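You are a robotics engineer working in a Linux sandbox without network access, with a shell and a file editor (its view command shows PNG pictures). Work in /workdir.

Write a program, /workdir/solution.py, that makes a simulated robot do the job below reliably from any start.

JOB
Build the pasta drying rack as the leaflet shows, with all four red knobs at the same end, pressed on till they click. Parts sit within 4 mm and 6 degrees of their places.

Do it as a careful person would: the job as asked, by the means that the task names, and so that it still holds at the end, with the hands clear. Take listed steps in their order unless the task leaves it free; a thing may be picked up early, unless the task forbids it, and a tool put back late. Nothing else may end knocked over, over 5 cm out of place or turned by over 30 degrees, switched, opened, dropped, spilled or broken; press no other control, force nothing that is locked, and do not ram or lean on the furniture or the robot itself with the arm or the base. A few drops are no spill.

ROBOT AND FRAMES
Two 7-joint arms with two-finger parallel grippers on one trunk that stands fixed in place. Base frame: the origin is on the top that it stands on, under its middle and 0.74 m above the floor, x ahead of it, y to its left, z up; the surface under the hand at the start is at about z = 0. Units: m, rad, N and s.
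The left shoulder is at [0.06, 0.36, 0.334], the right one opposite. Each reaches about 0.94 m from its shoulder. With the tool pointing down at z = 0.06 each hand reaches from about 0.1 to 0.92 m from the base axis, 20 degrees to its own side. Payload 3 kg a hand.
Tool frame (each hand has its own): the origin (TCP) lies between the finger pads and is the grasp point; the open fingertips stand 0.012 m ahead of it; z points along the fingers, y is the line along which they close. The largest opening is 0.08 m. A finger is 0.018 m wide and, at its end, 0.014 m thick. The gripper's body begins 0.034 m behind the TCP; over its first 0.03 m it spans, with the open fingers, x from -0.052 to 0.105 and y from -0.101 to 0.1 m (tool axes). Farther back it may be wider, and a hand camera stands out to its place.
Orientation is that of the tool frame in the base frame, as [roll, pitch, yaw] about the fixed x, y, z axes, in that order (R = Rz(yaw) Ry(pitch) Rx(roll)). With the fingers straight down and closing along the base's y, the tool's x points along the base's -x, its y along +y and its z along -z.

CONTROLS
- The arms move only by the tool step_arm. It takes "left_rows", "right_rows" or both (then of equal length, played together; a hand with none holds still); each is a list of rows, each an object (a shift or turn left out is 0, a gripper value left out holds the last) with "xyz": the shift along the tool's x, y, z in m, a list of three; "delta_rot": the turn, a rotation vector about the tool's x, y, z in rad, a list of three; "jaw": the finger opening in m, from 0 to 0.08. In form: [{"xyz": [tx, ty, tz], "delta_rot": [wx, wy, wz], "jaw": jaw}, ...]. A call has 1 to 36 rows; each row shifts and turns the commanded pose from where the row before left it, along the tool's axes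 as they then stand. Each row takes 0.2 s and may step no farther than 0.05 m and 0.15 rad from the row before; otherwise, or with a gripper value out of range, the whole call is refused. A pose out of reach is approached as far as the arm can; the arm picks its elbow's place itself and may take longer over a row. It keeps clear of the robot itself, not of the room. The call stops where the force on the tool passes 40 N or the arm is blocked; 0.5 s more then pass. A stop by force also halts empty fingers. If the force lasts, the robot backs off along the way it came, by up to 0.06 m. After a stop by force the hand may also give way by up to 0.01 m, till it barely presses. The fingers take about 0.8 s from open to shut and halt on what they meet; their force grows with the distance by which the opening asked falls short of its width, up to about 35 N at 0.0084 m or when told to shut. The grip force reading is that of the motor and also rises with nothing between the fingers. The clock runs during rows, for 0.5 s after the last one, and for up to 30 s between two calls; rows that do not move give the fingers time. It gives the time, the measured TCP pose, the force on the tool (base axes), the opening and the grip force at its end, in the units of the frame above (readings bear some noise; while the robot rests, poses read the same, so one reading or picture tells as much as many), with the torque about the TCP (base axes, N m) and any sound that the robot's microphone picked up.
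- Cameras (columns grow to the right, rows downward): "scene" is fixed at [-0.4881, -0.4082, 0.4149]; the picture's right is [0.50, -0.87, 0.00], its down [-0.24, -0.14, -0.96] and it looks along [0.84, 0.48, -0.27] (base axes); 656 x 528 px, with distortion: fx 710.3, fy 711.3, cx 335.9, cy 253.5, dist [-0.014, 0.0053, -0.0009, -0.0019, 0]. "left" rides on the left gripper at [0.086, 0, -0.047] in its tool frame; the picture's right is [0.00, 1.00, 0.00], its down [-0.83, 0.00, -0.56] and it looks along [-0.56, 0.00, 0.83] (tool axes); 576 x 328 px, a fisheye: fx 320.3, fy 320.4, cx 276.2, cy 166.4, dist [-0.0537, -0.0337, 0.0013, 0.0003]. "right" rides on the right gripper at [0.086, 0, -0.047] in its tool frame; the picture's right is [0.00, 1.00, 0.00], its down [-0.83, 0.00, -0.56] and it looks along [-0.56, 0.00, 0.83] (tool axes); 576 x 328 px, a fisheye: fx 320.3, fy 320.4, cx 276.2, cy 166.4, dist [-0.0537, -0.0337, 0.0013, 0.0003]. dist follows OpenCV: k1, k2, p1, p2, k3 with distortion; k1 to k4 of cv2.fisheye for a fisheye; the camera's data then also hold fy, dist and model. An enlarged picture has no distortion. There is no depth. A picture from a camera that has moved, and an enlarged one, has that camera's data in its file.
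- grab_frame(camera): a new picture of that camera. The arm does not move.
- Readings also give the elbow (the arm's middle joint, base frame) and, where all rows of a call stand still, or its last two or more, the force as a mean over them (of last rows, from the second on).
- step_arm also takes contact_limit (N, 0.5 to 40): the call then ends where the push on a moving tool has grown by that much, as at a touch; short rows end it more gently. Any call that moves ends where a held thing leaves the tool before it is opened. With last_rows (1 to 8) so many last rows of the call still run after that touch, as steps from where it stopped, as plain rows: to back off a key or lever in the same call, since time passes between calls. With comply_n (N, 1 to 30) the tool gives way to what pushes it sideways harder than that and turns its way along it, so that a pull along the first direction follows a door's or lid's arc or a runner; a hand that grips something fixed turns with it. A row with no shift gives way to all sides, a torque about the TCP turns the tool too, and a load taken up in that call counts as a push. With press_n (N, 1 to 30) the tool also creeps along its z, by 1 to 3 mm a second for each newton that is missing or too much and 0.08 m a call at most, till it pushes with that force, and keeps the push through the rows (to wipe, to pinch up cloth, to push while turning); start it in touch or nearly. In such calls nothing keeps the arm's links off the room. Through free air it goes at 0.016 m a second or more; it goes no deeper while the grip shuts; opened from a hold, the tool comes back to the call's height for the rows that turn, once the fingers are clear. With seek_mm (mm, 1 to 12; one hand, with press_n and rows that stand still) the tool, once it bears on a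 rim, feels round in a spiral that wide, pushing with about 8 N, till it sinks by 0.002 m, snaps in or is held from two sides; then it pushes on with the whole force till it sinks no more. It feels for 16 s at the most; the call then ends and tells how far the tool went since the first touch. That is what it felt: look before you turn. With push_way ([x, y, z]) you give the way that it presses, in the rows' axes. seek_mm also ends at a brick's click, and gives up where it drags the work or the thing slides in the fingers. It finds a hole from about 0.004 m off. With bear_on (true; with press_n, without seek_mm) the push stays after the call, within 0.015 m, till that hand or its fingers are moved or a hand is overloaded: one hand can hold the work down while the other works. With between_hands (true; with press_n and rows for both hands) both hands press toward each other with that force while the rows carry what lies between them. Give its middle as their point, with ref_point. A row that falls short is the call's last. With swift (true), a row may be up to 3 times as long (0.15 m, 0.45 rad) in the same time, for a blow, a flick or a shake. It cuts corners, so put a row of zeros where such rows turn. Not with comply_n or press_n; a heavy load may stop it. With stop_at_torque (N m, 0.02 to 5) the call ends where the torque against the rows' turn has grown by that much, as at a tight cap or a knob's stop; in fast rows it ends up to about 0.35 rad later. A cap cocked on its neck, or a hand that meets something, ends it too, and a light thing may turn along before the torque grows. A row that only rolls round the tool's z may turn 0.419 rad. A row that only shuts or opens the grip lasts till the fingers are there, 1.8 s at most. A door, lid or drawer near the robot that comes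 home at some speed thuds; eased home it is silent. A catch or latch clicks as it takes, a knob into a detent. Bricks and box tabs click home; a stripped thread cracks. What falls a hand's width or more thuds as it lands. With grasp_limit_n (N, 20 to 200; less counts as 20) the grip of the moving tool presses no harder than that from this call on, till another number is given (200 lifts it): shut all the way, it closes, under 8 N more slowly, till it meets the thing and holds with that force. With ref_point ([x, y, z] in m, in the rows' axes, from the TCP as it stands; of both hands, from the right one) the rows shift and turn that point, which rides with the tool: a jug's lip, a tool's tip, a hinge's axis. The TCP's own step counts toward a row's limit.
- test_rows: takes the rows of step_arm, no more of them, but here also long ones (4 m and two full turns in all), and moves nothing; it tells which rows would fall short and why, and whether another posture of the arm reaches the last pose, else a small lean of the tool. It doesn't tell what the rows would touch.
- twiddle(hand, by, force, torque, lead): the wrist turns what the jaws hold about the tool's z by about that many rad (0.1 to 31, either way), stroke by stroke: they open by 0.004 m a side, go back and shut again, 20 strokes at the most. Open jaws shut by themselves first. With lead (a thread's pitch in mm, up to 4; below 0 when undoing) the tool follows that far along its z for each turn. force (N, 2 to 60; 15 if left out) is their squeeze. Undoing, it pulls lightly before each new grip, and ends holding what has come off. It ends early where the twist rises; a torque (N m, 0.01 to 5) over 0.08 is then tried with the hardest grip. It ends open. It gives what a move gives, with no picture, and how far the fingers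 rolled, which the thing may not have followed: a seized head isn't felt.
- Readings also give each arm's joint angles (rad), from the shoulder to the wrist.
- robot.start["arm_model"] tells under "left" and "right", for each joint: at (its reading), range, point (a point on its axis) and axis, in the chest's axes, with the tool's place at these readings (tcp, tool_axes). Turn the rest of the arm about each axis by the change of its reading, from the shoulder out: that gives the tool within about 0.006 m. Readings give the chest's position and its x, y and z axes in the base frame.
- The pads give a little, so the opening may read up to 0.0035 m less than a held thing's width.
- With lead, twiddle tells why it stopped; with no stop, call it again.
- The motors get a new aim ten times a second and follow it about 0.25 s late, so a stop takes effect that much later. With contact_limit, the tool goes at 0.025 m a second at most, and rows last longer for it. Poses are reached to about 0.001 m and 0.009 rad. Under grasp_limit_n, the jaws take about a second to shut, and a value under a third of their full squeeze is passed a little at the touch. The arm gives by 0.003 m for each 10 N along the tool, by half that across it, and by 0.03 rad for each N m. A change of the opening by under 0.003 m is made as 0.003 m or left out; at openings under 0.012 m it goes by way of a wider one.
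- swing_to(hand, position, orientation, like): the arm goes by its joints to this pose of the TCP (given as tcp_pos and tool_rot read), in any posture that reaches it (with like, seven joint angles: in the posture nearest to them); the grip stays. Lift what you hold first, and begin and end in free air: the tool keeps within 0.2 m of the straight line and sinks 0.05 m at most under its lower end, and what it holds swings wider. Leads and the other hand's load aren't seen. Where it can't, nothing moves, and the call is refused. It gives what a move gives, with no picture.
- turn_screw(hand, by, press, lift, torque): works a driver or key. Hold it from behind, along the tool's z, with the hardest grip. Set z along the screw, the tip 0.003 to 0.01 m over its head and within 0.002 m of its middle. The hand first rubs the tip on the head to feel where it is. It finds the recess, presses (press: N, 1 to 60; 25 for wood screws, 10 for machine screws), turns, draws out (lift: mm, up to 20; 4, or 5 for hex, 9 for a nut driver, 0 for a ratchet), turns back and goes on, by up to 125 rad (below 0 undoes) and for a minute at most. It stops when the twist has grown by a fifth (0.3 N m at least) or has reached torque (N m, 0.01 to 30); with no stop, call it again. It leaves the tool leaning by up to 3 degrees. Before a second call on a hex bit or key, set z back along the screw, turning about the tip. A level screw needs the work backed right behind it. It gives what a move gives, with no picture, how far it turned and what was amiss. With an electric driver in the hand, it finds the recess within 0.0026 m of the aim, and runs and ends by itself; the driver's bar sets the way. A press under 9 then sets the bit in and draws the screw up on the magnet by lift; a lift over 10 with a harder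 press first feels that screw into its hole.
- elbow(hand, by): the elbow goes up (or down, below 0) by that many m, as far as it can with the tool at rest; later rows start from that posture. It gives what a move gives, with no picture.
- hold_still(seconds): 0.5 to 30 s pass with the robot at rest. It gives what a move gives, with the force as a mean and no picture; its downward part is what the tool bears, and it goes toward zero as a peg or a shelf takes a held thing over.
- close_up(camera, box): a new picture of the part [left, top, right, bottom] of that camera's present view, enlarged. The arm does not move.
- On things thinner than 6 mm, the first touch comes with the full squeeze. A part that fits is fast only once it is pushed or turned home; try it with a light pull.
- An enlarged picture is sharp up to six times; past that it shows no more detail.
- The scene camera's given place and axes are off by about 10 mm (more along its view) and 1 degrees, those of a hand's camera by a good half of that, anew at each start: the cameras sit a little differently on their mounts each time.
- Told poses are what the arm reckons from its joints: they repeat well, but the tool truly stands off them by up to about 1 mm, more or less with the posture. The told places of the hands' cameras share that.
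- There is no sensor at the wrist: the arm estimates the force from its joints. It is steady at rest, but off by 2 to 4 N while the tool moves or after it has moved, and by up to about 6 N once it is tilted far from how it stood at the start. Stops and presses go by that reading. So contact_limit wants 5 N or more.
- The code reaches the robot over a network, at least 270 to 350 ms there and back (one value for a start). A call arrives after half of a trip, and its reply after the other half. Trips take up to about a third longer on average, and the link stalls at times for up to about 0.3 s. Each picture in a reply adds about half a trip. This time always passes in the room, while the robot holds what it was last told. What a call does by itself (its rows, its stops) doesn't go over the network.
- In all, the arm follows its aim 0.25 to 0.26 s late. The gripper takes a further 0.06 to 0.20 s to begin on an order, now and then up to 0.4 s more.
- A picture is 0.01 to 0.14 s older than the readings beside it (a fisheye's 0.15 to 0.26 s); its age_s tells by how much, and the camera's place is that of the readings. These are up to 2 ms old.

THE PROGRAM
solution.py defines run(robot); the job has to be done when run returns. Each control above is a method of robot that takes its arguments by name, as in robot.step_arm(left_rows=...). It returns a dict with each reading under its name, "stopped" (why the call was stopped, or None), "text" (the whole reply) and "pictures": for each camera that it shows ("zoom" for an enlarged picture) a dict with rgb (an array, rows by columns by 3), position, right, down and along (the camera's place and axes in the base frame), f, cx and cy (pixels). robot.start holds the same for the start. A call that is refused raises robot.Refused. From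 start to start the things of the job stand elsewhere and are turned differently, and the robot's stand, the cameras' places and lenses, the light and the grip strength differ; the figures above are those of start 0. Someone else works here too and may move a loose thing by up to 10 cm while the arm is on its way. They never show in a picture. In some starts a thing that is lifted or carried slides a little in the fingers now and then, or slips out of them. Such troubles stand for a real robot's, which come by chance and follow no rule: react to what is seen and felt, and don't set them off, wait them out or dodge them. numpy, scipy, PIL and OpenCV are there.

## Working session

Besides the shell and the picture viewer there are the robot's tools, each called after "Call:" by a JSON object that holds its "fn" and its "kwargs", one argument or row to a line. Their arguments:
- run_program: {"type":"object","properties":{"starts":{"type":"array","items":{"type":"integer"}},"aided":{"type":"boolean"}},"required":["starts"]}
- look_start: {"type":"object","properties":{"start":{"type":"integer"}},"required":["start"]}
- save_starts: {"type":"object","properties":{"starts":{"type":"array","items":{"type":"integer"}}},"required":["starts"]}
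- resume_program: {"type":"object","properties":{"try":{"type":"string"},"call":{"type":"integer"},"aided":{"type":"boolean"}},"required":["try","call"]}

Start 0 reads:
time_s: 0.0
left_tcp_pos: [0.4747, 0.4418, 0.3083]
left_tool_rot: [-3.14, 0.0, -3.138]
left_wrist_force: [0.0, 0.0, 0.0]
left_moment: [0.0, 0.0, 0.0]
left_gripper_width: 0.08
left_finger_force: 0.1
left_joint angles: [-0.204, -0.349, 0.009, 2.506, 0.005, 0.984, -0.195]
left_elbow: [0.0299, 0.353, 0.6591]
right_tcp_pos: [0.4848, -0.0139, 0.2883]
right_tool_rot: [-3.141, 0.0, 3.141]
right_wrist_force: [0.0, 0.0, 0.0]
right_moment: [0.0, 0.0, 0.0]
right_gripper_width: 0.08
right_finger_force: 0.0
right_joint angles: [0.602, 0.047, 0.082, 2.129, -0.005, 0.967, 0.686]
right_elbow: [0.136, -0.2999, 0.6461]
chest position: [-0.0, 0.0, 0.3339]
chest axes: [[1.0, 0.0, 0.0], [0.0, 1.0, 0.0], [0.0, 0.0, 1.0]]
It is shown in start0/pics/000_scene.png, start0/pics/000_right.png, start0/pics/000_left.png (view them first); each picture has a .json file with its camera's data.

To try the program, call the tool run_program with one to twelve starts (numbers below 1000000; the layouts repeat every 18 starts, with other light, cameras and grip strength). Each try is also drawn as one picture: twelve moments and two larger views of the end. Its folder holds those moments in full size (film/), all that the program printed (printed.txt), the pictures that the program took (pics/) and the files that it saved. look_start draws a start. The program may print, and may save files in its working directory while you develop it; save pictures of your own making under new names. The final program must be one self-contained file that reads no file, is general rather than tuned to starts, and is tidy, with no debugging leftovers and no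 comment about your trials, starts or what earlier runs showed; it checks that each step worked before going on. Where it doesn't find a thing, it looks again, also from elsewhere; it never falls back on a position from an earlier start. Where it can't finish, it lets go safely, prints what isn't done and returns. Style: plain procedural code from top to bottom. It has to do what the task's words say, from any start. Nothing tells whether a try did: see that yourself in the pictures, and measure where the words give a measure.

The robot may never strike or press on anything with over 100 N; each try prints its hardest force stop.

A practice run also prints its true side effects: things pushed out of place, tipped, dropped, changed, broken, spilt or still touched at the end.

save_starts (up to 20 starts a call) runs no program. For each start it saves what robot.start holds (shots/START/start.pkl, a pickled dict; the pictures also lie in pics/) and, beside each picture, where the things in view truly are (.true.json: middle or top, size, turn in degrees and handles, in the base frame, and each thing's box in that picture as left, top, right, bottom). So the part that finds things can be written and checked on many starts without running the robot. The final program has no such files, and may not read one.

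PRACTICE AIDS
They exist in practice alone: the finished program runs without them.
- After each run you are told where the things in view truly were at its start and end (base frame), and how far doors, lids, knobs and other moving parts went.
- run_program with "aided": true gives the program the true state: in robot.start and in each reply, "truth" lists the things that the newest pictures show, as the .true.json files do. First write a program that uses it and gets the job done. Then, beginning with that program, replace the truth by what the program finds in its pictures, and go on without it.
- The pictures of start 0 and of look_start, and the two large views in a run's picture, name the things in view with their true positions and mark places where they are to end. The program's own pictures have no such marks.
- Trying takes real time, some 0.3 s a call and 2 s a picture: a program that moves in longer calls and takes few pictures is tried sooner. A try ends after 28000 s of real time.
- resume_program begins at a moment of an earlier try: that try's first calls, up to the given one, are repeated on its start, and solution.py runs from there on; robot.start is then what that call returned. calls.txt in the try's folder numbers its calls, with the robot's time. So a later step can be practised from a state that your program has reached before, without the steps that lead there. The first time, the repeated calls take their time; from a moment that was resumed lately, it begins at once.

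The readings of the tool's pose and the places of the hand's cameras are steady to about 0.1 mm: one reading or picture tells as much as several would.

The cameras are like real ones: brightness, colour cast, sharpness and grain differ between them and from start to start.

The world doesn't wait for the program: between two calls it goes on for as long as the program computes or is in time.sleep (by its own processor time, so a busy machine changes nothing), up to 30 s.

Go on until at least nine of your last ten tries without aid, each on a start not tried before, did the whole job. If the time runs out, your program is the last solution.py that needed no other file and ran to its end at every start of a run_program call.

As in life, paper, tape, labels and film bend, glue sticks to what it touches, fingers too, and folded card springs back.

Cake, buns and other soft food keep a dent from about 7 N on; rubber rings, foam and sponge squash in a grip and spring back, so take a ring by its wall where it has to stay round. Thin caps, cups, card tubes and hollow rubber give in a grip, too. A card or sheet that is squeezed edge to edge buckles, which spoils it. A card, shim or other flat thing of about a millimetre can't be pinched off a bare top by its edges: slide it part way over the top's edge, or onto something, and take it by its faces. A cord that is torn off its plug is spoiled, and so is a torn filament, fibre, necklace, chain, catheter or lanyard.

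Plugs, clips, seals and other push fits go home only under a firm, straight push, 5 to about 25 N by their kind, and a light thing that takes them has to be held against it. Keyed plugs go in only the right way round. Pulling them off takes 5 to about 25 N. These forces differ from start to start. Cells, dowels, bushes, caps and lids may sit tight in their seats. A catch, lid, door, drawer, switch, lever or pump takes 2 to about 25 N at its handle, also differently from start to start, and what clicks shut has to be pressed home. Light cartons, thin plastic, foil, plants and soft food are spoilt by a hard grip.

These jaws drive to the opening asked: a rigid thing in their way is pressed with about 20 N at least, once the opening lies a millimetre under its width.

```bash
cd /workdir; ls -laR . | head -50; for f in start0/pics/*.json; do echo $f; cat $f; echo; done; nproc; python3 -c "import cv2, scipy, numpy; print(cv2.__version__, scipy.__version__, numpy.__version__)"
```

```text
.:
total 16
drwxr-xr-x  4 agent agent 4096 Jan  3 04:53 .
drwxr-xr-x 22 root  root  4096 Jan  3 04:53 ..
drwxr-xr-x  2 agent agent 4096 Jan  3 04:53 pics
drwxr-xr-x  3 agent agent 4096 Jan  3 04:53 start0

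./pics:
total 8
drwxr-xr-x 2 agent agent 4096 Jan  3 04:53 .
drwxr-xr-x 4 agent agent 4096 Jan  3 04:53 ..

./start0:
total 12
drwxr-xr-x 3 agent agent 4096 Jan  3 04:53 .
drwxr-xr-x 4 agent agent 4096 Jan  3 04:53 ..
drwxr-xr-x 2 agent agent 4096 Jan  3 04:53 pics

./start0/pics:
total 1080
drwxr-xr-x 2 agent agent   4096 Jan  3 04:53 .
drwxr-xr-x 3 agent agent   4096 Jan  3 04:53 ..
-rw-r--r-- 1 agent agent    271 Jan  1  1970 000_left.json
-rw-r--r-- 1 agent agent 278703 Jan  1  1970 000_left.png
-rw-r--r-- 1 agent agent    270 Jan  1  1970 000_right.json
-rw-r--r-- 1 agent agent 283893 Jan  1  1970 000_right.png
-rw-r--r-- 1 agent agent    277 Jan  1  1970 000_scene.json
-rw-r--r-- 1 agent agent 513391 Jan  1  1970 000_scene.png
start0/pics/000_left.json
{"position": [0.3884, 0.44, 0.3552], "right": [-0.0049, 1.0, -0.0004], "down": [0.8263, 0.0042, 0.5633], "along": [0.5633, 0.0024, -0.8263], "f": 320.3, "cx": 276.2, "cy": 166.4, "fy": 320.4, "dist": [-0.0537, -0.0337, 0.0013, 0.0003], "model": "fisheye", "age_s": 0.247}
start0/pics/000_right.json
{"position": [0.3983, -0.0125, 0.3359], "right": [-0.0018, 1.0, 0.001], "down": [0.826, 0.0009, 0.5637], "along": [0.5637, 0.0018, -0.826], "f": 320.3, "cx": 276.2, "cy": 166.4, "fy": 320.4, "dist": [-0.0537, -0.0337, 0.0013, 0.0003], "model": "fisheye", "age_s": 0.194}
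start0/pics/000_scene.json
{"position": [-0.4881, -0.4082, 0.4149], "right": [0.4954, -0.8686, 0.0], "down": [-0.238, -0.1358, -0.9617], "along": [0.8354, 0.4765, -0.274], "f": 710.3, "cx": 335.9, "cy": 253.5, "fy": 711.3, "dist": [-0.014, 0.0053, -0.0009, -0.0019, 0], "model": "radial", "age_s": 0.114}
2
4.12.0 1.16.1 2.3.5
```

View /workdir/start0/pics/000_scene.png

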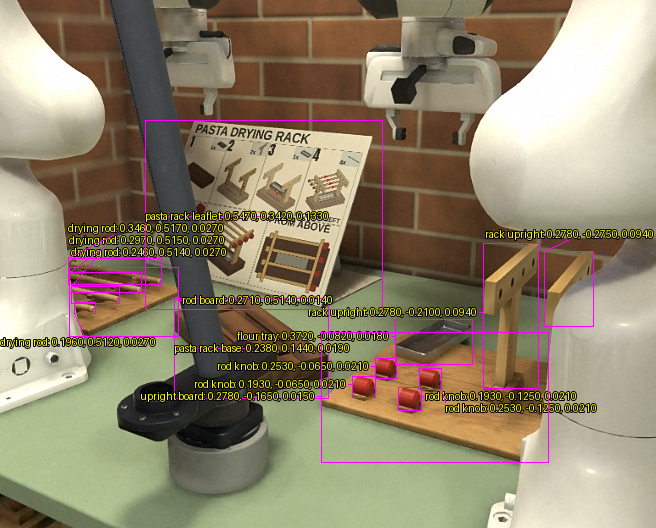

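View /workdir/start0/pics/000_right.png

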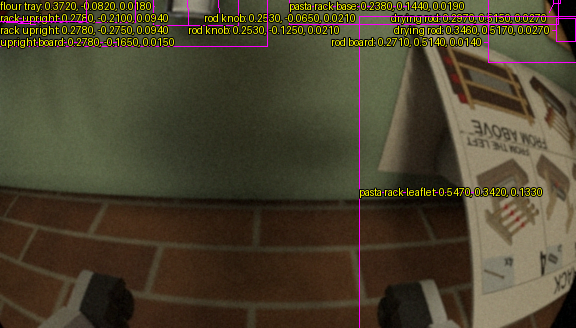

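View /workdir/start0/pics/000_left.png

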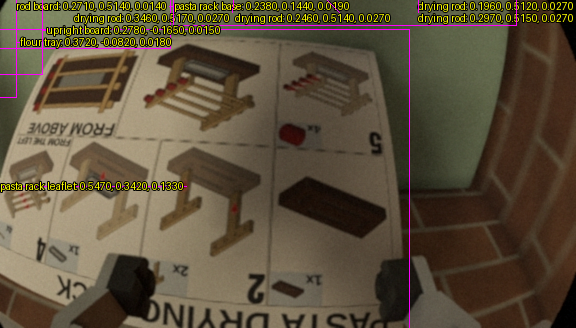

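Call:
{"fn": "save_starts", "kwargs": {
  "starts": [0,1,2,3,4,5,6,7,8,9,10,11,12,13,14,15,16,17]
}}

```text
shots/0: start.pkl, pics/000_scene.true.json, pics/000_right.true.json, pics/000_left.true.json
shots/1: start.pkl, pics/000_scene.true.json, pics/000_right.true.json, pics/000_left.true.json
shots/2: start.pkl, pics/000_scene.true.json, pics/000_right.true.json, pics/000_left.true.json
shots/3: start.pkl, pics/000_scene.true.json, pics/000_right.true.json, pics/000_left.true.json
shots/4: start.pkl, pics/000_scene.true.json, pics/000_right.true.json, pics/000_left.true.json
shots/5: start.pkl, pics/000_scene.true.json, pics/000_right.true.json, pics/000_left.true.json
shots/6: start.pkl, pics/000_scene.true.json, pics/000_right.true.json, pics/000_left.true.json
shots/7: start.pkl, pics/000_scene.true.json, pics/000_right.true.json, pics/000_left.true.json
shots/8: start.pkl, pics/000_scene.true.json, pics/000_right.true.json, pics/000_left.true.json
shots/9: start.pkl, pics/000_scene.true.json, pics/000_right.true.json, pics/000_left.true.json
shots/10: start.pkl, pics/000_scene.true.json, pics/000_right.true.json, pics/000_left.true.json
shots/11: start.pkl, pics/000_scene.true.json, pics/000_right.true.json, pics/000_left.true.json
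shots/12: start.pkl, pics/000_scene.true.json, pics/000_right.true.json, pics/000_left.true.json
shots/13: start.pkl, pics/000_scene.true.json, pics/000_right.true.json, pics/000_left.true.json
shots/14: start.pkl, pics/000_scene.true.json, pics/000_right.true.json, pics/000_left.true.json
shots/15: start.pkl, pics/000_scene.true.json, pics/000_right.true.json, pics/000_left.true.json
shots/16: start.pkl, pics/000_scene.true.json, pics/000_right.true.json, pics/000_left.true.json
shots/17: start.pkl, pics/000_scene.true.json, pics/000_right.true.json, pics/000_left.true.json
```

Call:
{"fn": "look_start", "kwargs": {
  "start": 1
}}

```text
time_s: 0.0
left_tcp_pos: [0.5272, 0.282, 0.3245]
left_tool_rot: [-3.14, 0.0, 3.142]
left_wrist_force: [0.0, 0.0, 0.0]
left_moment: [0.0, 0.0, 0.0]
left_gripper_width: 0.0802
left_finger_force: 0.0
left_joint angles: [0.099, -0.211, 0.063, 2.328, 0.017, 1.025, 0.152]
left_elbow: [0.0739, 0.3532, 0.6601]
right_tcp_pos: [0.5526, -0.09, 0.3297]
right_tool_rot: [3.14, 0.002, 3.14]
right_wrist_force: [0.0, 0.0, 0.0]
right_moment: [0.0, 0.0, 0.0]
right_gripper_width: 0.0802
right_finger_force: 0.0
right_joint angles: [0.414, 0.044, 0.087, 2.021, -0.003, 1.075, 0.504]
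right_elbow: [0.1452, -0.315, 0.6459]
chest position: [0.0001, 0.0, 0.3339]
chest axes: [[1.0, -0.0002, 0.0], [0.0002, 1.0, 0.0], [0.0, 0.0, 1.0]]
pictures: runs/002_start1/pics/000_scene.png, runs/002_start1/pics/000_right.png, runs/002_start1/pics/000_left.png
```

```bash
cd /workdir; cat shots/0/pics/000_scene.true.json; ls shots/0/pics; python3 -c "
import pickle
d=pickle.load(open('shots/0/start.pkl','rb'))
for k,v in d.items():
    if k!='pictures': print(k,v)
for k,v in d['pictures'].items(): print(k,{a:b for a,b in v.items() if a!='rgb'})
"
```

```text
{"time_s": 0.0, "things": [{"name": "pasta rack base", "centre": [0.238, 0.144, 0.019], "size": [0.25, 0.12, 0.037], "yaw": 61.0, "tilt": 0, "foot_top_z": [0.0, 0.037], "box": [174, 298, 328, 398]}, {"name": "flour tray", "centre": [0.372, -0.082, 0.018], "size": [0.13, 0.05, 0.016], "yaw": 171.0, "tilt": 0, "foot_top_z": [0.01, 0.026], "box": [395, 319, 472, 364]}, {"name": "rack upright", "centre": [0.278, -0.21, 0.094], "size": [0.012, 0.17, 0.168], "yaw": -90.0, "tilt": 0, "foot_top_z": [0.01, 0.178], "box": [483, 243, 538, 388]}, {"name": "rack upright", "centre": [0.278, -0.275, 0.094], "size": [0.012, 0.17, 0.168], "yaw": -90.0, "tilt": 0, "foot_top_z": [0.01, 0.178], "box": [544, 251, 593, 326]}, {"name": "drying rod", "centre": [0.196, 0.512, 0.027], "size": [0.019, 0.019, 0.222], "yaw": -178.0, "tilt": 90, "foot_top_z": [0.016, 0.038], "box": [74, 302, 95, 313]}, {"name": "drying rod", "centre": [0.246, 0.514, 0.027], "size": [0.019, 0.019, 0.222], "yaw": -178.0, "tilt": 90, "foot_top_z": [0.016, 0.038], "box": [71, 286, 119, 303]}, {"name": "drying rod", "centre": [0.297, 0.515, 0.027], "size": [0.019, 0.019, 0.222], "yaw": -178.0, "tilt": 90, "foot_top_z": [0.016, 0.038], "box": [69, 272, 141, 292]},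 {"name": "drying rod", "centre": [0.346, 0.517, 0.027], "size": [0.019, 0.019, 0.222], "yaw": 2.0, "tilt": 90, "foot_top_z": [0.016, 0.038], "box": [68, 258, 161, 284]}, {"name": "rod knob", "centre": [0.193, -0.065, 0.021], "size": [0.022, 0.022, 0.02], "yaw": 0.0, "tilt": 90, "foot_top_z": [0.007, 0.034], "box": [352, 376, 375, 397]}, {"name": "rod knob", "centre": [0.193, -0.125, 0.021], "size": [0.022, 0.022, 0.02], "yaw": 0.0, "tilt": 90, "foot_top_z": [0.007, 0.034], "box": [398, 387, 421, 410]}, {"name": "rod knob", "centre": [0.253, -0.065, 0.021], "size": [0.022, 0.022, 0.02], "yaw": 0.0, "tilt": 90, "foot_top_z": [0.007, 0.034], "box": [375, 358, 396, 378]}, {"name": "rod knob", "centre": [0.253, -0.125, 0.021], "size": [0.022, 0.022, 0.02], "yaw": 0.0, "tilt": 90, "foot_top_z": [0.007, 0.034], "box": [419, 368, 441, 389]}, {"name": "pasta rack leaflet", "centre": [0.547, 0.342, 0.133], "size": [0.42, 0.193, 0.265], "yaw": -95.0, "tilt": 0, "foot_top_z": [0.0, 0.265], "box": [145, 120, 382, 309]}, {"name": "rod board", "centre": [0.271, 0.514, 0.014], "size": [0.27, 0.22, 0.028], "yaw": -88.0, "tilt": 0, "foot_top_z": [0.0, 0.028], "box": [69, 267, 178, 336]}, {"name": "upright board", "centre": [0.278, -0.165, 0.015], "size": [0.28, 0.24, 0.03], "yaw": -90.0, "tilt": 0, "foot_top_z": [0.0, 0.03], "box": [321, 332, 548, 462]}]}000_left.json
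000_left.png
000_left.true.json
000_right.json
000_right.png
000_right.true.json
000_scene.json
000_scene.png
000_scene.true.json
stopped None
text time_s: 0.0
left_tcp_pos: [0.4747, 0.4418, 0.3083]
left_tool_rot: [-3.14, 0.0, -3.138]
left_wrist_force: [0.0, 0.0, 0.0]
left_moment: [0.0, 0.0, 0.0]
left_gripper_width: 0.08
left_finger_force: 0.1
left_joint angles: [-0.204, -0.349, 0.009, 2.506, 0.005, 0.984, -0.195]
left_elbow: [0.0299, 0.353, 0.6591]
right_tcp_pos: [0.4848, -0.0139, 0.2883]
right_tool_rot: [-3.141, 0.0, 3.141]
right_wrist_force: [0.0, 0.0, 0.0]
right_moment: [0.0, 0.0, 0.0]
right_gripper_width: 0.08
right_finger_force: 0.0
right_joint angles: [0.602, 0.047, 0.082, 2.129, -0.005, 0.967, 0.686]
right_elbow: [0.136, -0.2999, 0.6461]
chest position: [-0.0, 0.0, 0.3339]
chest axes: [[1.0, 0.0, 0.0], [0.0, 1.0, 0.0], [0.0, 0.0, 1.0]]
time_s 0.0
left_tcp_pos [0.4747, 0.4418, 0.3083]
left_tool_rot [-3.14, 0.0, -3.138]
left_wrist_force [0.0, 0.0, 0.0]
left_moment [0.0, 0.0, 0.0]
left_gripper_width 0.08
left_finger_force 0.1
left_joint angles [-0.204, -0.349, 0.009, 2.506, 0.005, 0.984, -0.195]
left_elbow [0.0299, 0.353, 0.6591]
right_tcp_pos [0.4848, -0.0139, 0.2883]
right_tool_rot [-3.141, 0.0, 3.141]
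right_wrist_force [0.0, 0.0, 0.0]
right_moment [0.0, 0.0, 0.0]
right_gripper_width 0.08
right_finger_force 0.0
right_joint angles [0.602, 0.047, 0.082, 2.129, -0.005, 0.967, 0.686]
right_elbow [0.136, -0.2999, 0.6461]
chest position [-0.0, 0.0, 0.3339]
chest axes [[1.0, 0.0, 0.0], [0.0, 1.0, 0.0], [0.0, 0.0, 1.0]]
arm_model {'left': {'at': [-0.20455, -0.34941, 0.0089, 2.50664, 0.00506, 0.98506, -0.19565], 'range': [[-2.86234, 2.86234], [-1.72788, 1.72788], [-2.86234, 2.86234], [0.10472, 3.03687], [-2.86234, 2.86234], [-0.57596, 3.12414], [-3.64774, 2.07694]], 'point': [[0.06, 0.36, 0.0], [0.06, 0.36, 0.0], [-0.0459, 0.338, 0.2969], [0.0301, 0.353, 0.3252], [0.3885, 0.4247, 0.1814], [0.3885, 0.4247, 0.1814], [0.4747, 0.442, 0.0744]], 'axis': [[0.0, 0.0, -1.0], [-0.2031, 0.9792, 0.0], [0.3352, 0.0695, -0.9396], [-0.1949, 0.9808, 0.0031], [-0.8166, -0.164, 0.5534], [-0.1977, 0.9803, -0.0012], [0.0004, 0.0013, 1.0]], 'slides': [False, False, False, False, False, False, False], 'tcp': [0.4747, 0.4418, -0.0256], 'tool_axes': [[-1.0, -0.0034, 0.0004], [-0.0034, 1.0, -0.0013], [-0.0004, -0.0013, -1.0]]}, 'right': {'at': [0.60301, 0.04677, 0.08151, 2.1286, -0.00471, 0.96621, 0.68661], 'range': [[-2.86234, 2.86234], [-1.72788, 1.72788], [-2.86234, 2.86234], [0.10472, 3.03687], [-2.86234, 2.86234], [-0.57596, 3.12414], [-3.64774, 2.07694]], 'point': [[0.06, -0.36, 0.0], [0.06, -0.36, 0.0], [0.0722, -0.3516, 0.3157], [0.136, -0.2995, 0.3118], [0.4168, -0.0697, 0.1615], [0.4168, -0.0697, 0.1615], [0.4849, -0.0139, 0.0545]], 'axis': [[0.0, 0.0, 1.0], [-0.5671, 0.8237, 0.0], [0.0385, 0.0265, 0.9989], [-0.6321, 0.7749, 0.0038], [0.6362, 0.5218, -0.5683], [-0.6342, 0.7732, 0.0], [0.0002, 0.0001, -1.0]], 'slides': [False, False, False, False, False, False, False], 'tcp': [0.4849, -0.0139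, -0.0455], 'tool_axes': [[-1.0, -0.0004, -0.0002], [-0.0004, 1.0, 0.0001], [0.0002, 0.0001, -1.0]]}}
scene {'position': array([-0.4881, -0.4082,  0.4149]), 'right': array([ 0.4954, -0.8686,  0.    ]), 'down': array([-0.238 , -0.1358, -0.9617]), 'along': array([ 0.8354,  0.4765, -0.274 ]), 'f': 710.3, 'cx': 335.9, 'cy': 253.5, 'fy': 711.3, 'dist': array([-0.014 ,  0.0053, -0.0009, -0.0019,  0.    ]), 'model': 'radial', 'age_s': 0.114}
right {'position': array([ 0.3983, -0.0125,  0.3359]), 'right': array([-0.0018,  1.    ,  0.001 ]), 'down': array([0.826 , 0.0009, 0.5637]), 'along': array([ 0.5637,  0.0018, -0.826 ]), 'f': 320.3, 'cx': 276.2, 'cy': 166.4, 'fy': 320.4, 'dist': array([-0.0537, -0.0337,  0.0013,  0.0003]), 'model': 'fisheye', 'age_s': 0.194}
left {'position': array([0.3884, 0.44  , 0.3552]), 'right': array([-4.9e-03,  1.0e+00, -4.0e-04]), 'down': array([0.8263, 0.0042, 0.5633]), 'along': array([ 0.5633,  0.0024, -0.8263]), 'f': 320.3, 'cx': 276.2, 'cy': 166.4, 'fy': 320.4, 'dist': array([-0.0537, -0.0337,  0.0013,  0.0003]), 'model': 'fisheye', 'age_s': 0.247}
```

View /workdir/runs/002_start1/pics/000_scene.png

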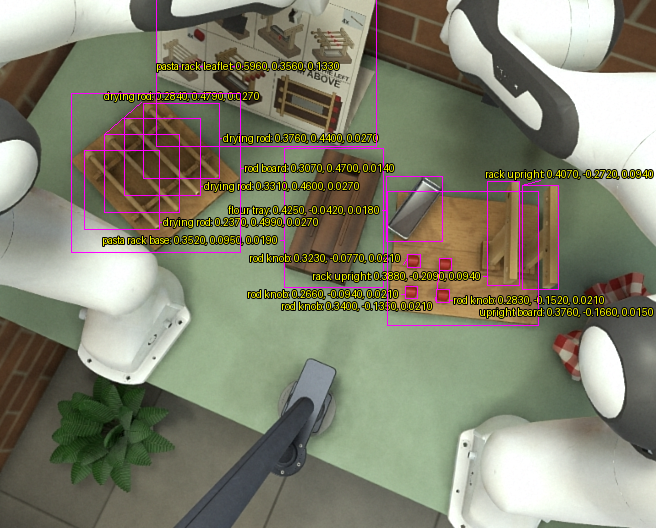

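```bash
cd /workdir; mkdir -p tmp; cat > tmp/ov.py <<'E'
import pickle, json, numpy as np, cv2
ims=[]
for s in range(18):
    d=pickle.load(open(f'shots/{s}/start.pkl','rb'))
    p=d['pictures']['scene']
    print(s,'cam',p['position'],p['along'],p['f'],p['rgb'].shape, d['pictures']['left']['rgb'].shape, d['pictures']['left']['f'],d['pictures']['left'].get('model'),'L',d['left_tcp_pos'],'R',d['right_tcp_pos'],d['chest position'])
    T={}
    for c in ['scene','left','right']:
        for t in json.load(open(f'shots/{s}/pics/000_{c}.true.json'))['things']:
            T[(t['name'],tuple(t['centre']))]=t
    for t in T.values(): print('    ',t['name'],t['centre'],t['size'],t['yaw'],t['tilt'])
    im=cv2.resize(p['rgb'],(656,528)).copy(); cv2.putText(im,str(s),(10,30),0,1,(255,255,0),2); ims.append(im)
for k in range(3):
    m=np.vstack([np.hstack(ims[k*6:k*6+3]),np.hstack(ims[k*6+3:k*6+6])])
    cv2.imwrite(f'tmp/ov{k}.png',m[...,::-1])
E
python3 tmp/ov.py > tmp/ov.txt; grep cam tmp/ov.txt; grep -v cam tmp/ov.txt | egrep 'base|board|leaflet|tray' | sort -s -k1,3
```

```text
0 cam [-0.4881 -0.4082  0.4149] [ 0.8354  0.4765 -0.274 ] 710.3 (528, 656, 3) (328, 576, 3) 320.3 fisheye L [0.4747, 0.4418, 0.3083] R [0.4848, -0.0139, 0.2883] [-0.0, 0.0, 0.3339]
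1 cam [-0.0088 -0.063   1.0645] [ 0.2865  0.119  -0.9507] 584.2 (528, 656, 3) (328, 576, 3) 320.3 fisheye L [0.5272, 0.282, 0.3245] R [0.5526, -0.09, 0.3297] [0.0001, 0.0, 0.3339]
2 cam [-1.7000e-02 -2.0000e-04  1.1177e+00] [ 0.2553 -0.015  -0.9667] 608.4 (528, 656, 3) (328, 576, 3) 320.3 fisheye L [0.557, 0.0575, 0.3001] R [0.4644, -0.361, 0.3249] [0.0, -0.0001, 0.3341]
     flour tray [0.372, -0.082, 0.018] [0.13, 0.05, 0.016] 171.0 0
     flour tray [0.393, -0.261, 0.018] [0.13, 0.05, 0.016] -94.0 0
     flour tray [0.425, -0.042, 0.018] [0.13, 0.05, 0.016] 167.0 0
     pasta rack base [0.238, 0.144, 0.019] [0.25, 0.12, 0.037] 61.0 0
     pasta rack base [0.352, 0.095, 0.019] [0.25, 0.12, 0.037] -175.0 0
     pasta rack base [0.237, -0.005, 0.019] [0.25, 0.12, 0.037] 51.0 0
     pasta rack leaflet [0.547, 0.342, 0.133] [0.42, 0.193, 0.265] -95.0 0
     pasta rack leaflet [0.596, 0.356, 0.133] [0.42, 0.193, 0.265] -90.0 0
     pasta rack leaflet [0.582, 0.263, 0.133] [0.42, 0.193, 0.265] -88.0 0
     rod board [0.271, 0.514, 0.014] [0.27, 0.22, 0.028] -88.0 0
     rod board [0.307, 0.47, 0.014] [0.27, 0.22, 0.028] -113.0 0
     upright board [0.278, -0.165, 0.015] [0.28, 0.24, 0.03] -90.0 0
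     upright board [0.319, -0.318, 0.015] [0.28, 0.24, 0.03] -94.0 0
     upright board [0.376, -0.166, 0.015] [0.28, 0.24, 0.03] -74.0 0Traceback (most recent call last):
  File "/workdir/tmp/ov.py", line 11, in <module>
    for t in T.values(): print('    ',t['name'],t['centre'],t['size'],t['yaw'],t['tilt'])
                                                            ~^^^^^^^^
KeyError: 'size'
```

View /workdir/tmp/ov0.png

```text
The path /workdir/tmp/ov0.png does not exist. Please provide a valid path.
```

```bash
cd /workdir; sed -i "s/t\['size'\],t\['yaw'\],t\['tilt'\]/t.get('size'),t.get('yaw'),t.get('tilt')/" tmp/ov.py
python3 tmp/ov.py > tmp/ov.txt; grep cam tmp/ov.txt; grep -v cam tmp/ov.txt | egrep 'base|board|leaflet|tray' | sed 's/\] \[[^]]*\]/]/' | sort -s -t'[' -k1,1;  grep -v cam tmp/ov.txt | cut -d'[' -f1 | sort | uniq -c
```

```text
0 cam [-0.4881 -0.4082  0.4149] [ 0.8354  0.4765 -0.274 ] 710.3 (528, 656, 3) (328, 576, 3) 320.3 fisheye L [0.4747, 0.4418, 0.3083] R [0.4848, -0.0139, 0.2883] [-0.0, 0.0, 0.3339]
1 cam [-0.0088 -0.063   1.0645] [ 0.2865  0.119  -0.9507] 584.2 (528, 656, 3) (328, 576, 3) 320.3 fisheye L [0.5272, 0.282, 0.3245] R [0.5526, -0.09, 0.3297] [0.0001, 0.0, 0.3339]
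2 cam [-1.7000e-02 -2.0000e-04  1.1177e+00] [ 0.2553 -0.015  -0.9667] 608.4 (528, 656, 3) (328, 576, 3) 320.3 fisheye L [0.557, 0.0575, 0.3001] R [0.4644, -0.361, 0.3249] [0.0, -0.0001, 0.3341]
3 cam [-0.0929 -0.0019  0.8774] [ 0.4237 -0.0125 -0.9057] 342.9 (528, 656, 3) (328, 576, 3) 320.3 fisheye L [0.4798, 0.0688, 0.374] R [0.3917, -0.3454, 0.3256] [-0.0001, -0.0001, 0.3341]
4 cam [-0.0622 -0.371   0.9055] [ 0.3033  0.5212 -0.7977] 611.4 (528, 656, 3) (328, 576, 3) 320.3 fisheye L [0.5759, 0.2786, 0.2911] R [0.6499, -0.2106, 0.3872] [0.0001, 0.0001, 0.334]
5 cam [-0.0932  0.0224  0.8801] [ 0.4356  0.1461 -0.8882] 277.3 (528, 656, 3) (328, 576, 3) 320.3 fisheye L [0.3908, 0.4564, 0.3161] R [0.6, 0.0046, 0.3173] [-0.0001, -0.0001, 0.3339]
6 cam [ 0.0221 -0.064   1.0842] [ 0.2631  0.0687 -0.9623] 543.8 (528, 656, 3) (328, 576, 3) 320.3 fisheye L [0.5993, 0.2932, 0.3118] R [0.6079, -0.2509, 0.3708] [0.0, -0.0001, 0.3341]
7 cam [-0.062  -0.0468  1.0453] [ 0.4067  0.0538 -0.912 ] 541.8 (528, 656, 3) (328, 576, 3) 320.3 fisheye L [0.5953, 0.2767, 0.3724] R [0.5939, -0.2503, 0.313] [-0.0, 0.0001, 0.3338]
8 cam [-0.0679  0.0127  1.0906] [ 0.3605  0.0886 -0.9285] 569.5 (528, 656, 3) (328, 576, 3) 320.3 fisheye L [0.5297, 0.4154, 0.3471] R [0.482, -0.0566, 0.2899] [-0.0, 0.0001, 0.334]
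9 cam [-0.3875 -0.5105  0.3993] [ 0.701   0.6731 -0.2357] 719.5 (528, 656, 3) (328, 576, 3) 320.3 fisheye L [0.4925, 0.4032, 0.3888] R [0.5419, -0.0738, 0.3115] [0.0002, 0.0002, 0.334]
10 cam [-0.0637  0.0424  1.1348] [ 2.595e-01 -9.000e-04 -9.657e-01] 549.4 (528, 656, 3) (328, 576, 3) 320.3 fisheye L [0.4811, 0.3878, 0.3211] R [0.4845, 0.0245, 0.3536] [-0.0002, -0.0001, 0.334]
11 cam [-0.3821 -0.4895  0.4115] [ 0.752   0.5993 -0.2745] 719.5 (528, 656, 3) (328, 576, 3) 320.3 fisheye L [0.4666, 0.3414, 0.3263] R [0.5548, -0.0761, 0.3208] [-0.0001, 0.0, 0.334]
12 cam [-0.0905  0.0068  0.8797] [ 0.4509  0.0441 -0.8915] 352.6 (528, 656, 3) (328, 576, 3) 320.3 fisheye L [0.4899, 0.2098, 0.3256] R [0.5331, -0.2297, 0.2897] [0.0001, 0.0001, 0.3338]
13 cam [0.0464 0.0121 1.0862] [ 0.1923 -0.0266 -0.981 ] 639.5 (528, 656, 3) (328, 576, 3) 320.3 fisheye L [0.5514, 0.0494, 0.294] R [0.3902, -0.3339, 0.3905] [-0.0001, -0.0003, 0.334]
14 cam [-0.0965 -0.3455  0.8657] [ 0.409   0.5265 -0.7454] 627.7 (528, 656, 3) (328, 576, 3) 320.3 fisheye L [0.5843, 0.384, 0.3044] R [0.6157, -0.1538, 0.3204] [-0.0, -0.0001, 0.3338]
15 cam [-8.910e-02  2.000e-04  8.804e-01] [ 0.4638  0.0011 -0.886 ] 300.3 (528, 656, 3) (328, 576, 3) 320.3 fisheye L [0.6509, 0.2408, 0.3832] R [0.6304, -0.2955, 0.3674] [0.0, 0.0, 0.3341]
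16 cam [-0.0156 -0.0802  1.0815] [ 0.3071  0.0616 -0.9497] 575.3 (528, 656, 3) (328, 576, 3) 320.3 fisheye L [0.6587, 0.1146, 0.3363] R [0.5163, -0.395, 0.2864] [-0.0001, -0.0001, 0.3339]
17 cam [-0.0759 -0.1007  1.0613] [ 0.32    0.0803 -0.944 ] 588.5 (528, 656, 3) (328, 576, 3) 320.3 fisheye L [0.46, 0.2898, 0.3408] R [0.5261, -0.158, 0.3858] [-0.0001, 0.0001, 0.3339]
     flour tray [0.372, -0.082, 0.018] 171.0 0
     flour tray [0.425, -0.042, 0.018] 167.0 0
     flour tray [0.393, -0.261, 0.018] -94.0 0
     flour tray [0.403, -0.28, 0.018] 160.0 0
     flour tray [0.424, -0.093, 0.018] -141.0 0
     flour tray [0.442, -0.021, 0.018] -126.0 0
     flour tray [0.418, -0.16, 0.018] -132.0 0
     flour tray [0.434, -0.143, 0.018] 45.0 0
     flour tray [0.43, -0.101, 0.018] -125.0 0
     flour tray [0.404, -0.114, 0.018] 83.0 0
     flour tray [0.354, -0.048, 0.018] -121.0 0
     flour tray [0.429, -0.099, 0.018] -33.0 0
     flour tray [0.432, -0.103, 0.018] -49.0 0
     flour tray [0.408, -0.242, 0.018] -24.0 0
     flour tray [0.43, -0.068, 0.018] -90.0 0
     flour tray [0.432, -0.208, 0.018] -73.0 0
     flour tray [0.445, -0.198, 0.018] -15.0 0
     flour tray [0.411, -0.115, 0.018] -107.0 0
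     pasta rack base [0.238, 0.144, 0.019] 61.0 0
     pasta rack base [0.352, 0.095, 0.019] -175.0 0
     pasta rack base [0.237, -0.005, 0.019] 51.0 0
     pasta rack base [0.229, -0.007, 0.019] -105.0 0
     pasta rack base [0.256, 0.103, 0.019] 174.0 0
     pasta rack base [0.337, 0.195, 0.019] -99.0 0
     pasta rack base [0.243, 0.104, 0.019] 42.0 0
     pasta rack base [0.258, 0.034, 0.019] 0.0 0
     pasta rack base [0.291, 0.128, 0.019] 93.0 0
     pasta rack base [0.191, 0.157, 0.019] -166.0 0
     pasta rack base [0.136, 0.159, 0.019] 180.0 0
     pasta rack base [0.317, 0.15, 0.019] -97.0 0
     pasta rack base [0.246, 0.094, 0.019] -175.0 0
     pasta rack base [0.241, -0.017, 0.019] 144.0 0
     pasta rack base [0.256, 0.154, 0.019] 14.0 0
     pasta rack base [0.339, -0.02, 0.019] 0.0 0
     pasta rack base [0.228, -0.006, 0.019] -1.0 0
     pasta rack base [0.215, 0.112, 0.019] 165.0 0
     pasta rack leaflet [0.547, 0.342, 0.133] -95.0 0
     pasta rack leaflet [0.596, 0.356, 0.133] -90.0 0
     pasta rack leaflet [0.582, 0.263, 0.133] -88.0 0
     pasta rack leaflet [0.606, 0.233, 0.133] -89.0 0
     pasta rack leaflet [0.543, 0.317, 0.133] -90.0 0
     pasta rack leaflet [0.596, 0.498, 0.133] -85.0 0
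     pasta rack leaflet [0.579, 0.34, 0.133] -86.0 0
     pasta rack leaflet [0.567, 0.323, 0.133] -84.0 0
     pasta rack leaflet [0.581, 0.361, 0.133] -82.0 0
     pasta rack leaflet [0.574, 0.363, 0.133] -91.0 0
     pasta rack leaflet [0.553, 0.433, 0.133] -90.0 0
     pasta rack leaflet [0.609, 0.427, 0.133] -91.0 0
     pasta rack leaflet [0.607, 0.304, 0.133] -88.0 0
     pasta rack leaflet [0.574, 0.194, 0.133] -89.0 0
     pasta rack leaflet [0.585, 0.349, 0.133] -91.0 0
     pasta rack leaflet [0.597, 0.302, 0.133] -93.0 0
     pasta rack leaflet [0.602, 0.263, 0.133] -92.0 0
     pasta rack leaflet [0.544, 0.343, 0.133] -95.0 0
     rod board [0.271, 0.514, 0.014] -88.0 0
     rod board [0.307, 0.47, 0.014] -113.0 0
     rod board [0.304, 0.42, 0.014] -89.0 0
     rod board [0.32, 0.555, 0.014] -96.0 0
     rod board [0.301, 0.428, 0.014] -78.0 0
     rod board [0.315, 0.495, 0.014] -95.0 0
     rod board [0.325, 0.43, 0.014] -100.0 0
     rod board [0.269, 0.479, 0.014] -85.0 0
     rod board [0.326, 0.466, 0.014] -75.0 0
     rod board [0.332, 0.359, 0.014] -81.0 0
     rod board [0.329, 0.296, 0.014] -92.0 0
     rod board [0.313, 0.411, 0.014] -80.0 0
     rod board [0.297, 0.391, 0.014] -89.0 0
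     upright board [0.278, -0.165, 0.015] -90.0 0
     upright board [0.376, -0.166, 0.015] -74.0 0
     upright board [0.319, -0.318, 0.015] -94.0 0
     upright board [0.303, -0.318, 0.015] -89.0 0
     upright board [0.328, -0.115, 0.015] -90.0 0
     upright board [0.323, -0.205, 0.015] -93.0 0
     upright board [0.328, -0.165, 0.015] -90.0 0
     upright board [0.345, -0.163, 0.015] -107.0 0
     upright board [0.317, -0.153, 0.015] -89.0 0
     upright board [0.325, -0.213, 0.015] -86.0 0
     upright board [0.326, -0.304, 0.015] -85.0 0
     upright board [0.408, -0.157, 0.015] -72.0 0
     upright board [0.383, -0.317, 0.015] -84.0 0
     upright board [0.304, -0.213, 0.015] -94.0 0
     72      drying rod 
     18      flour tray 
      4      gingham napkin 
     18      pasta rack base 
     18      pasta rack leaflet 
     36      rack upright 
     13      rod board 
     72      rod knob 
     14      upright board 
```

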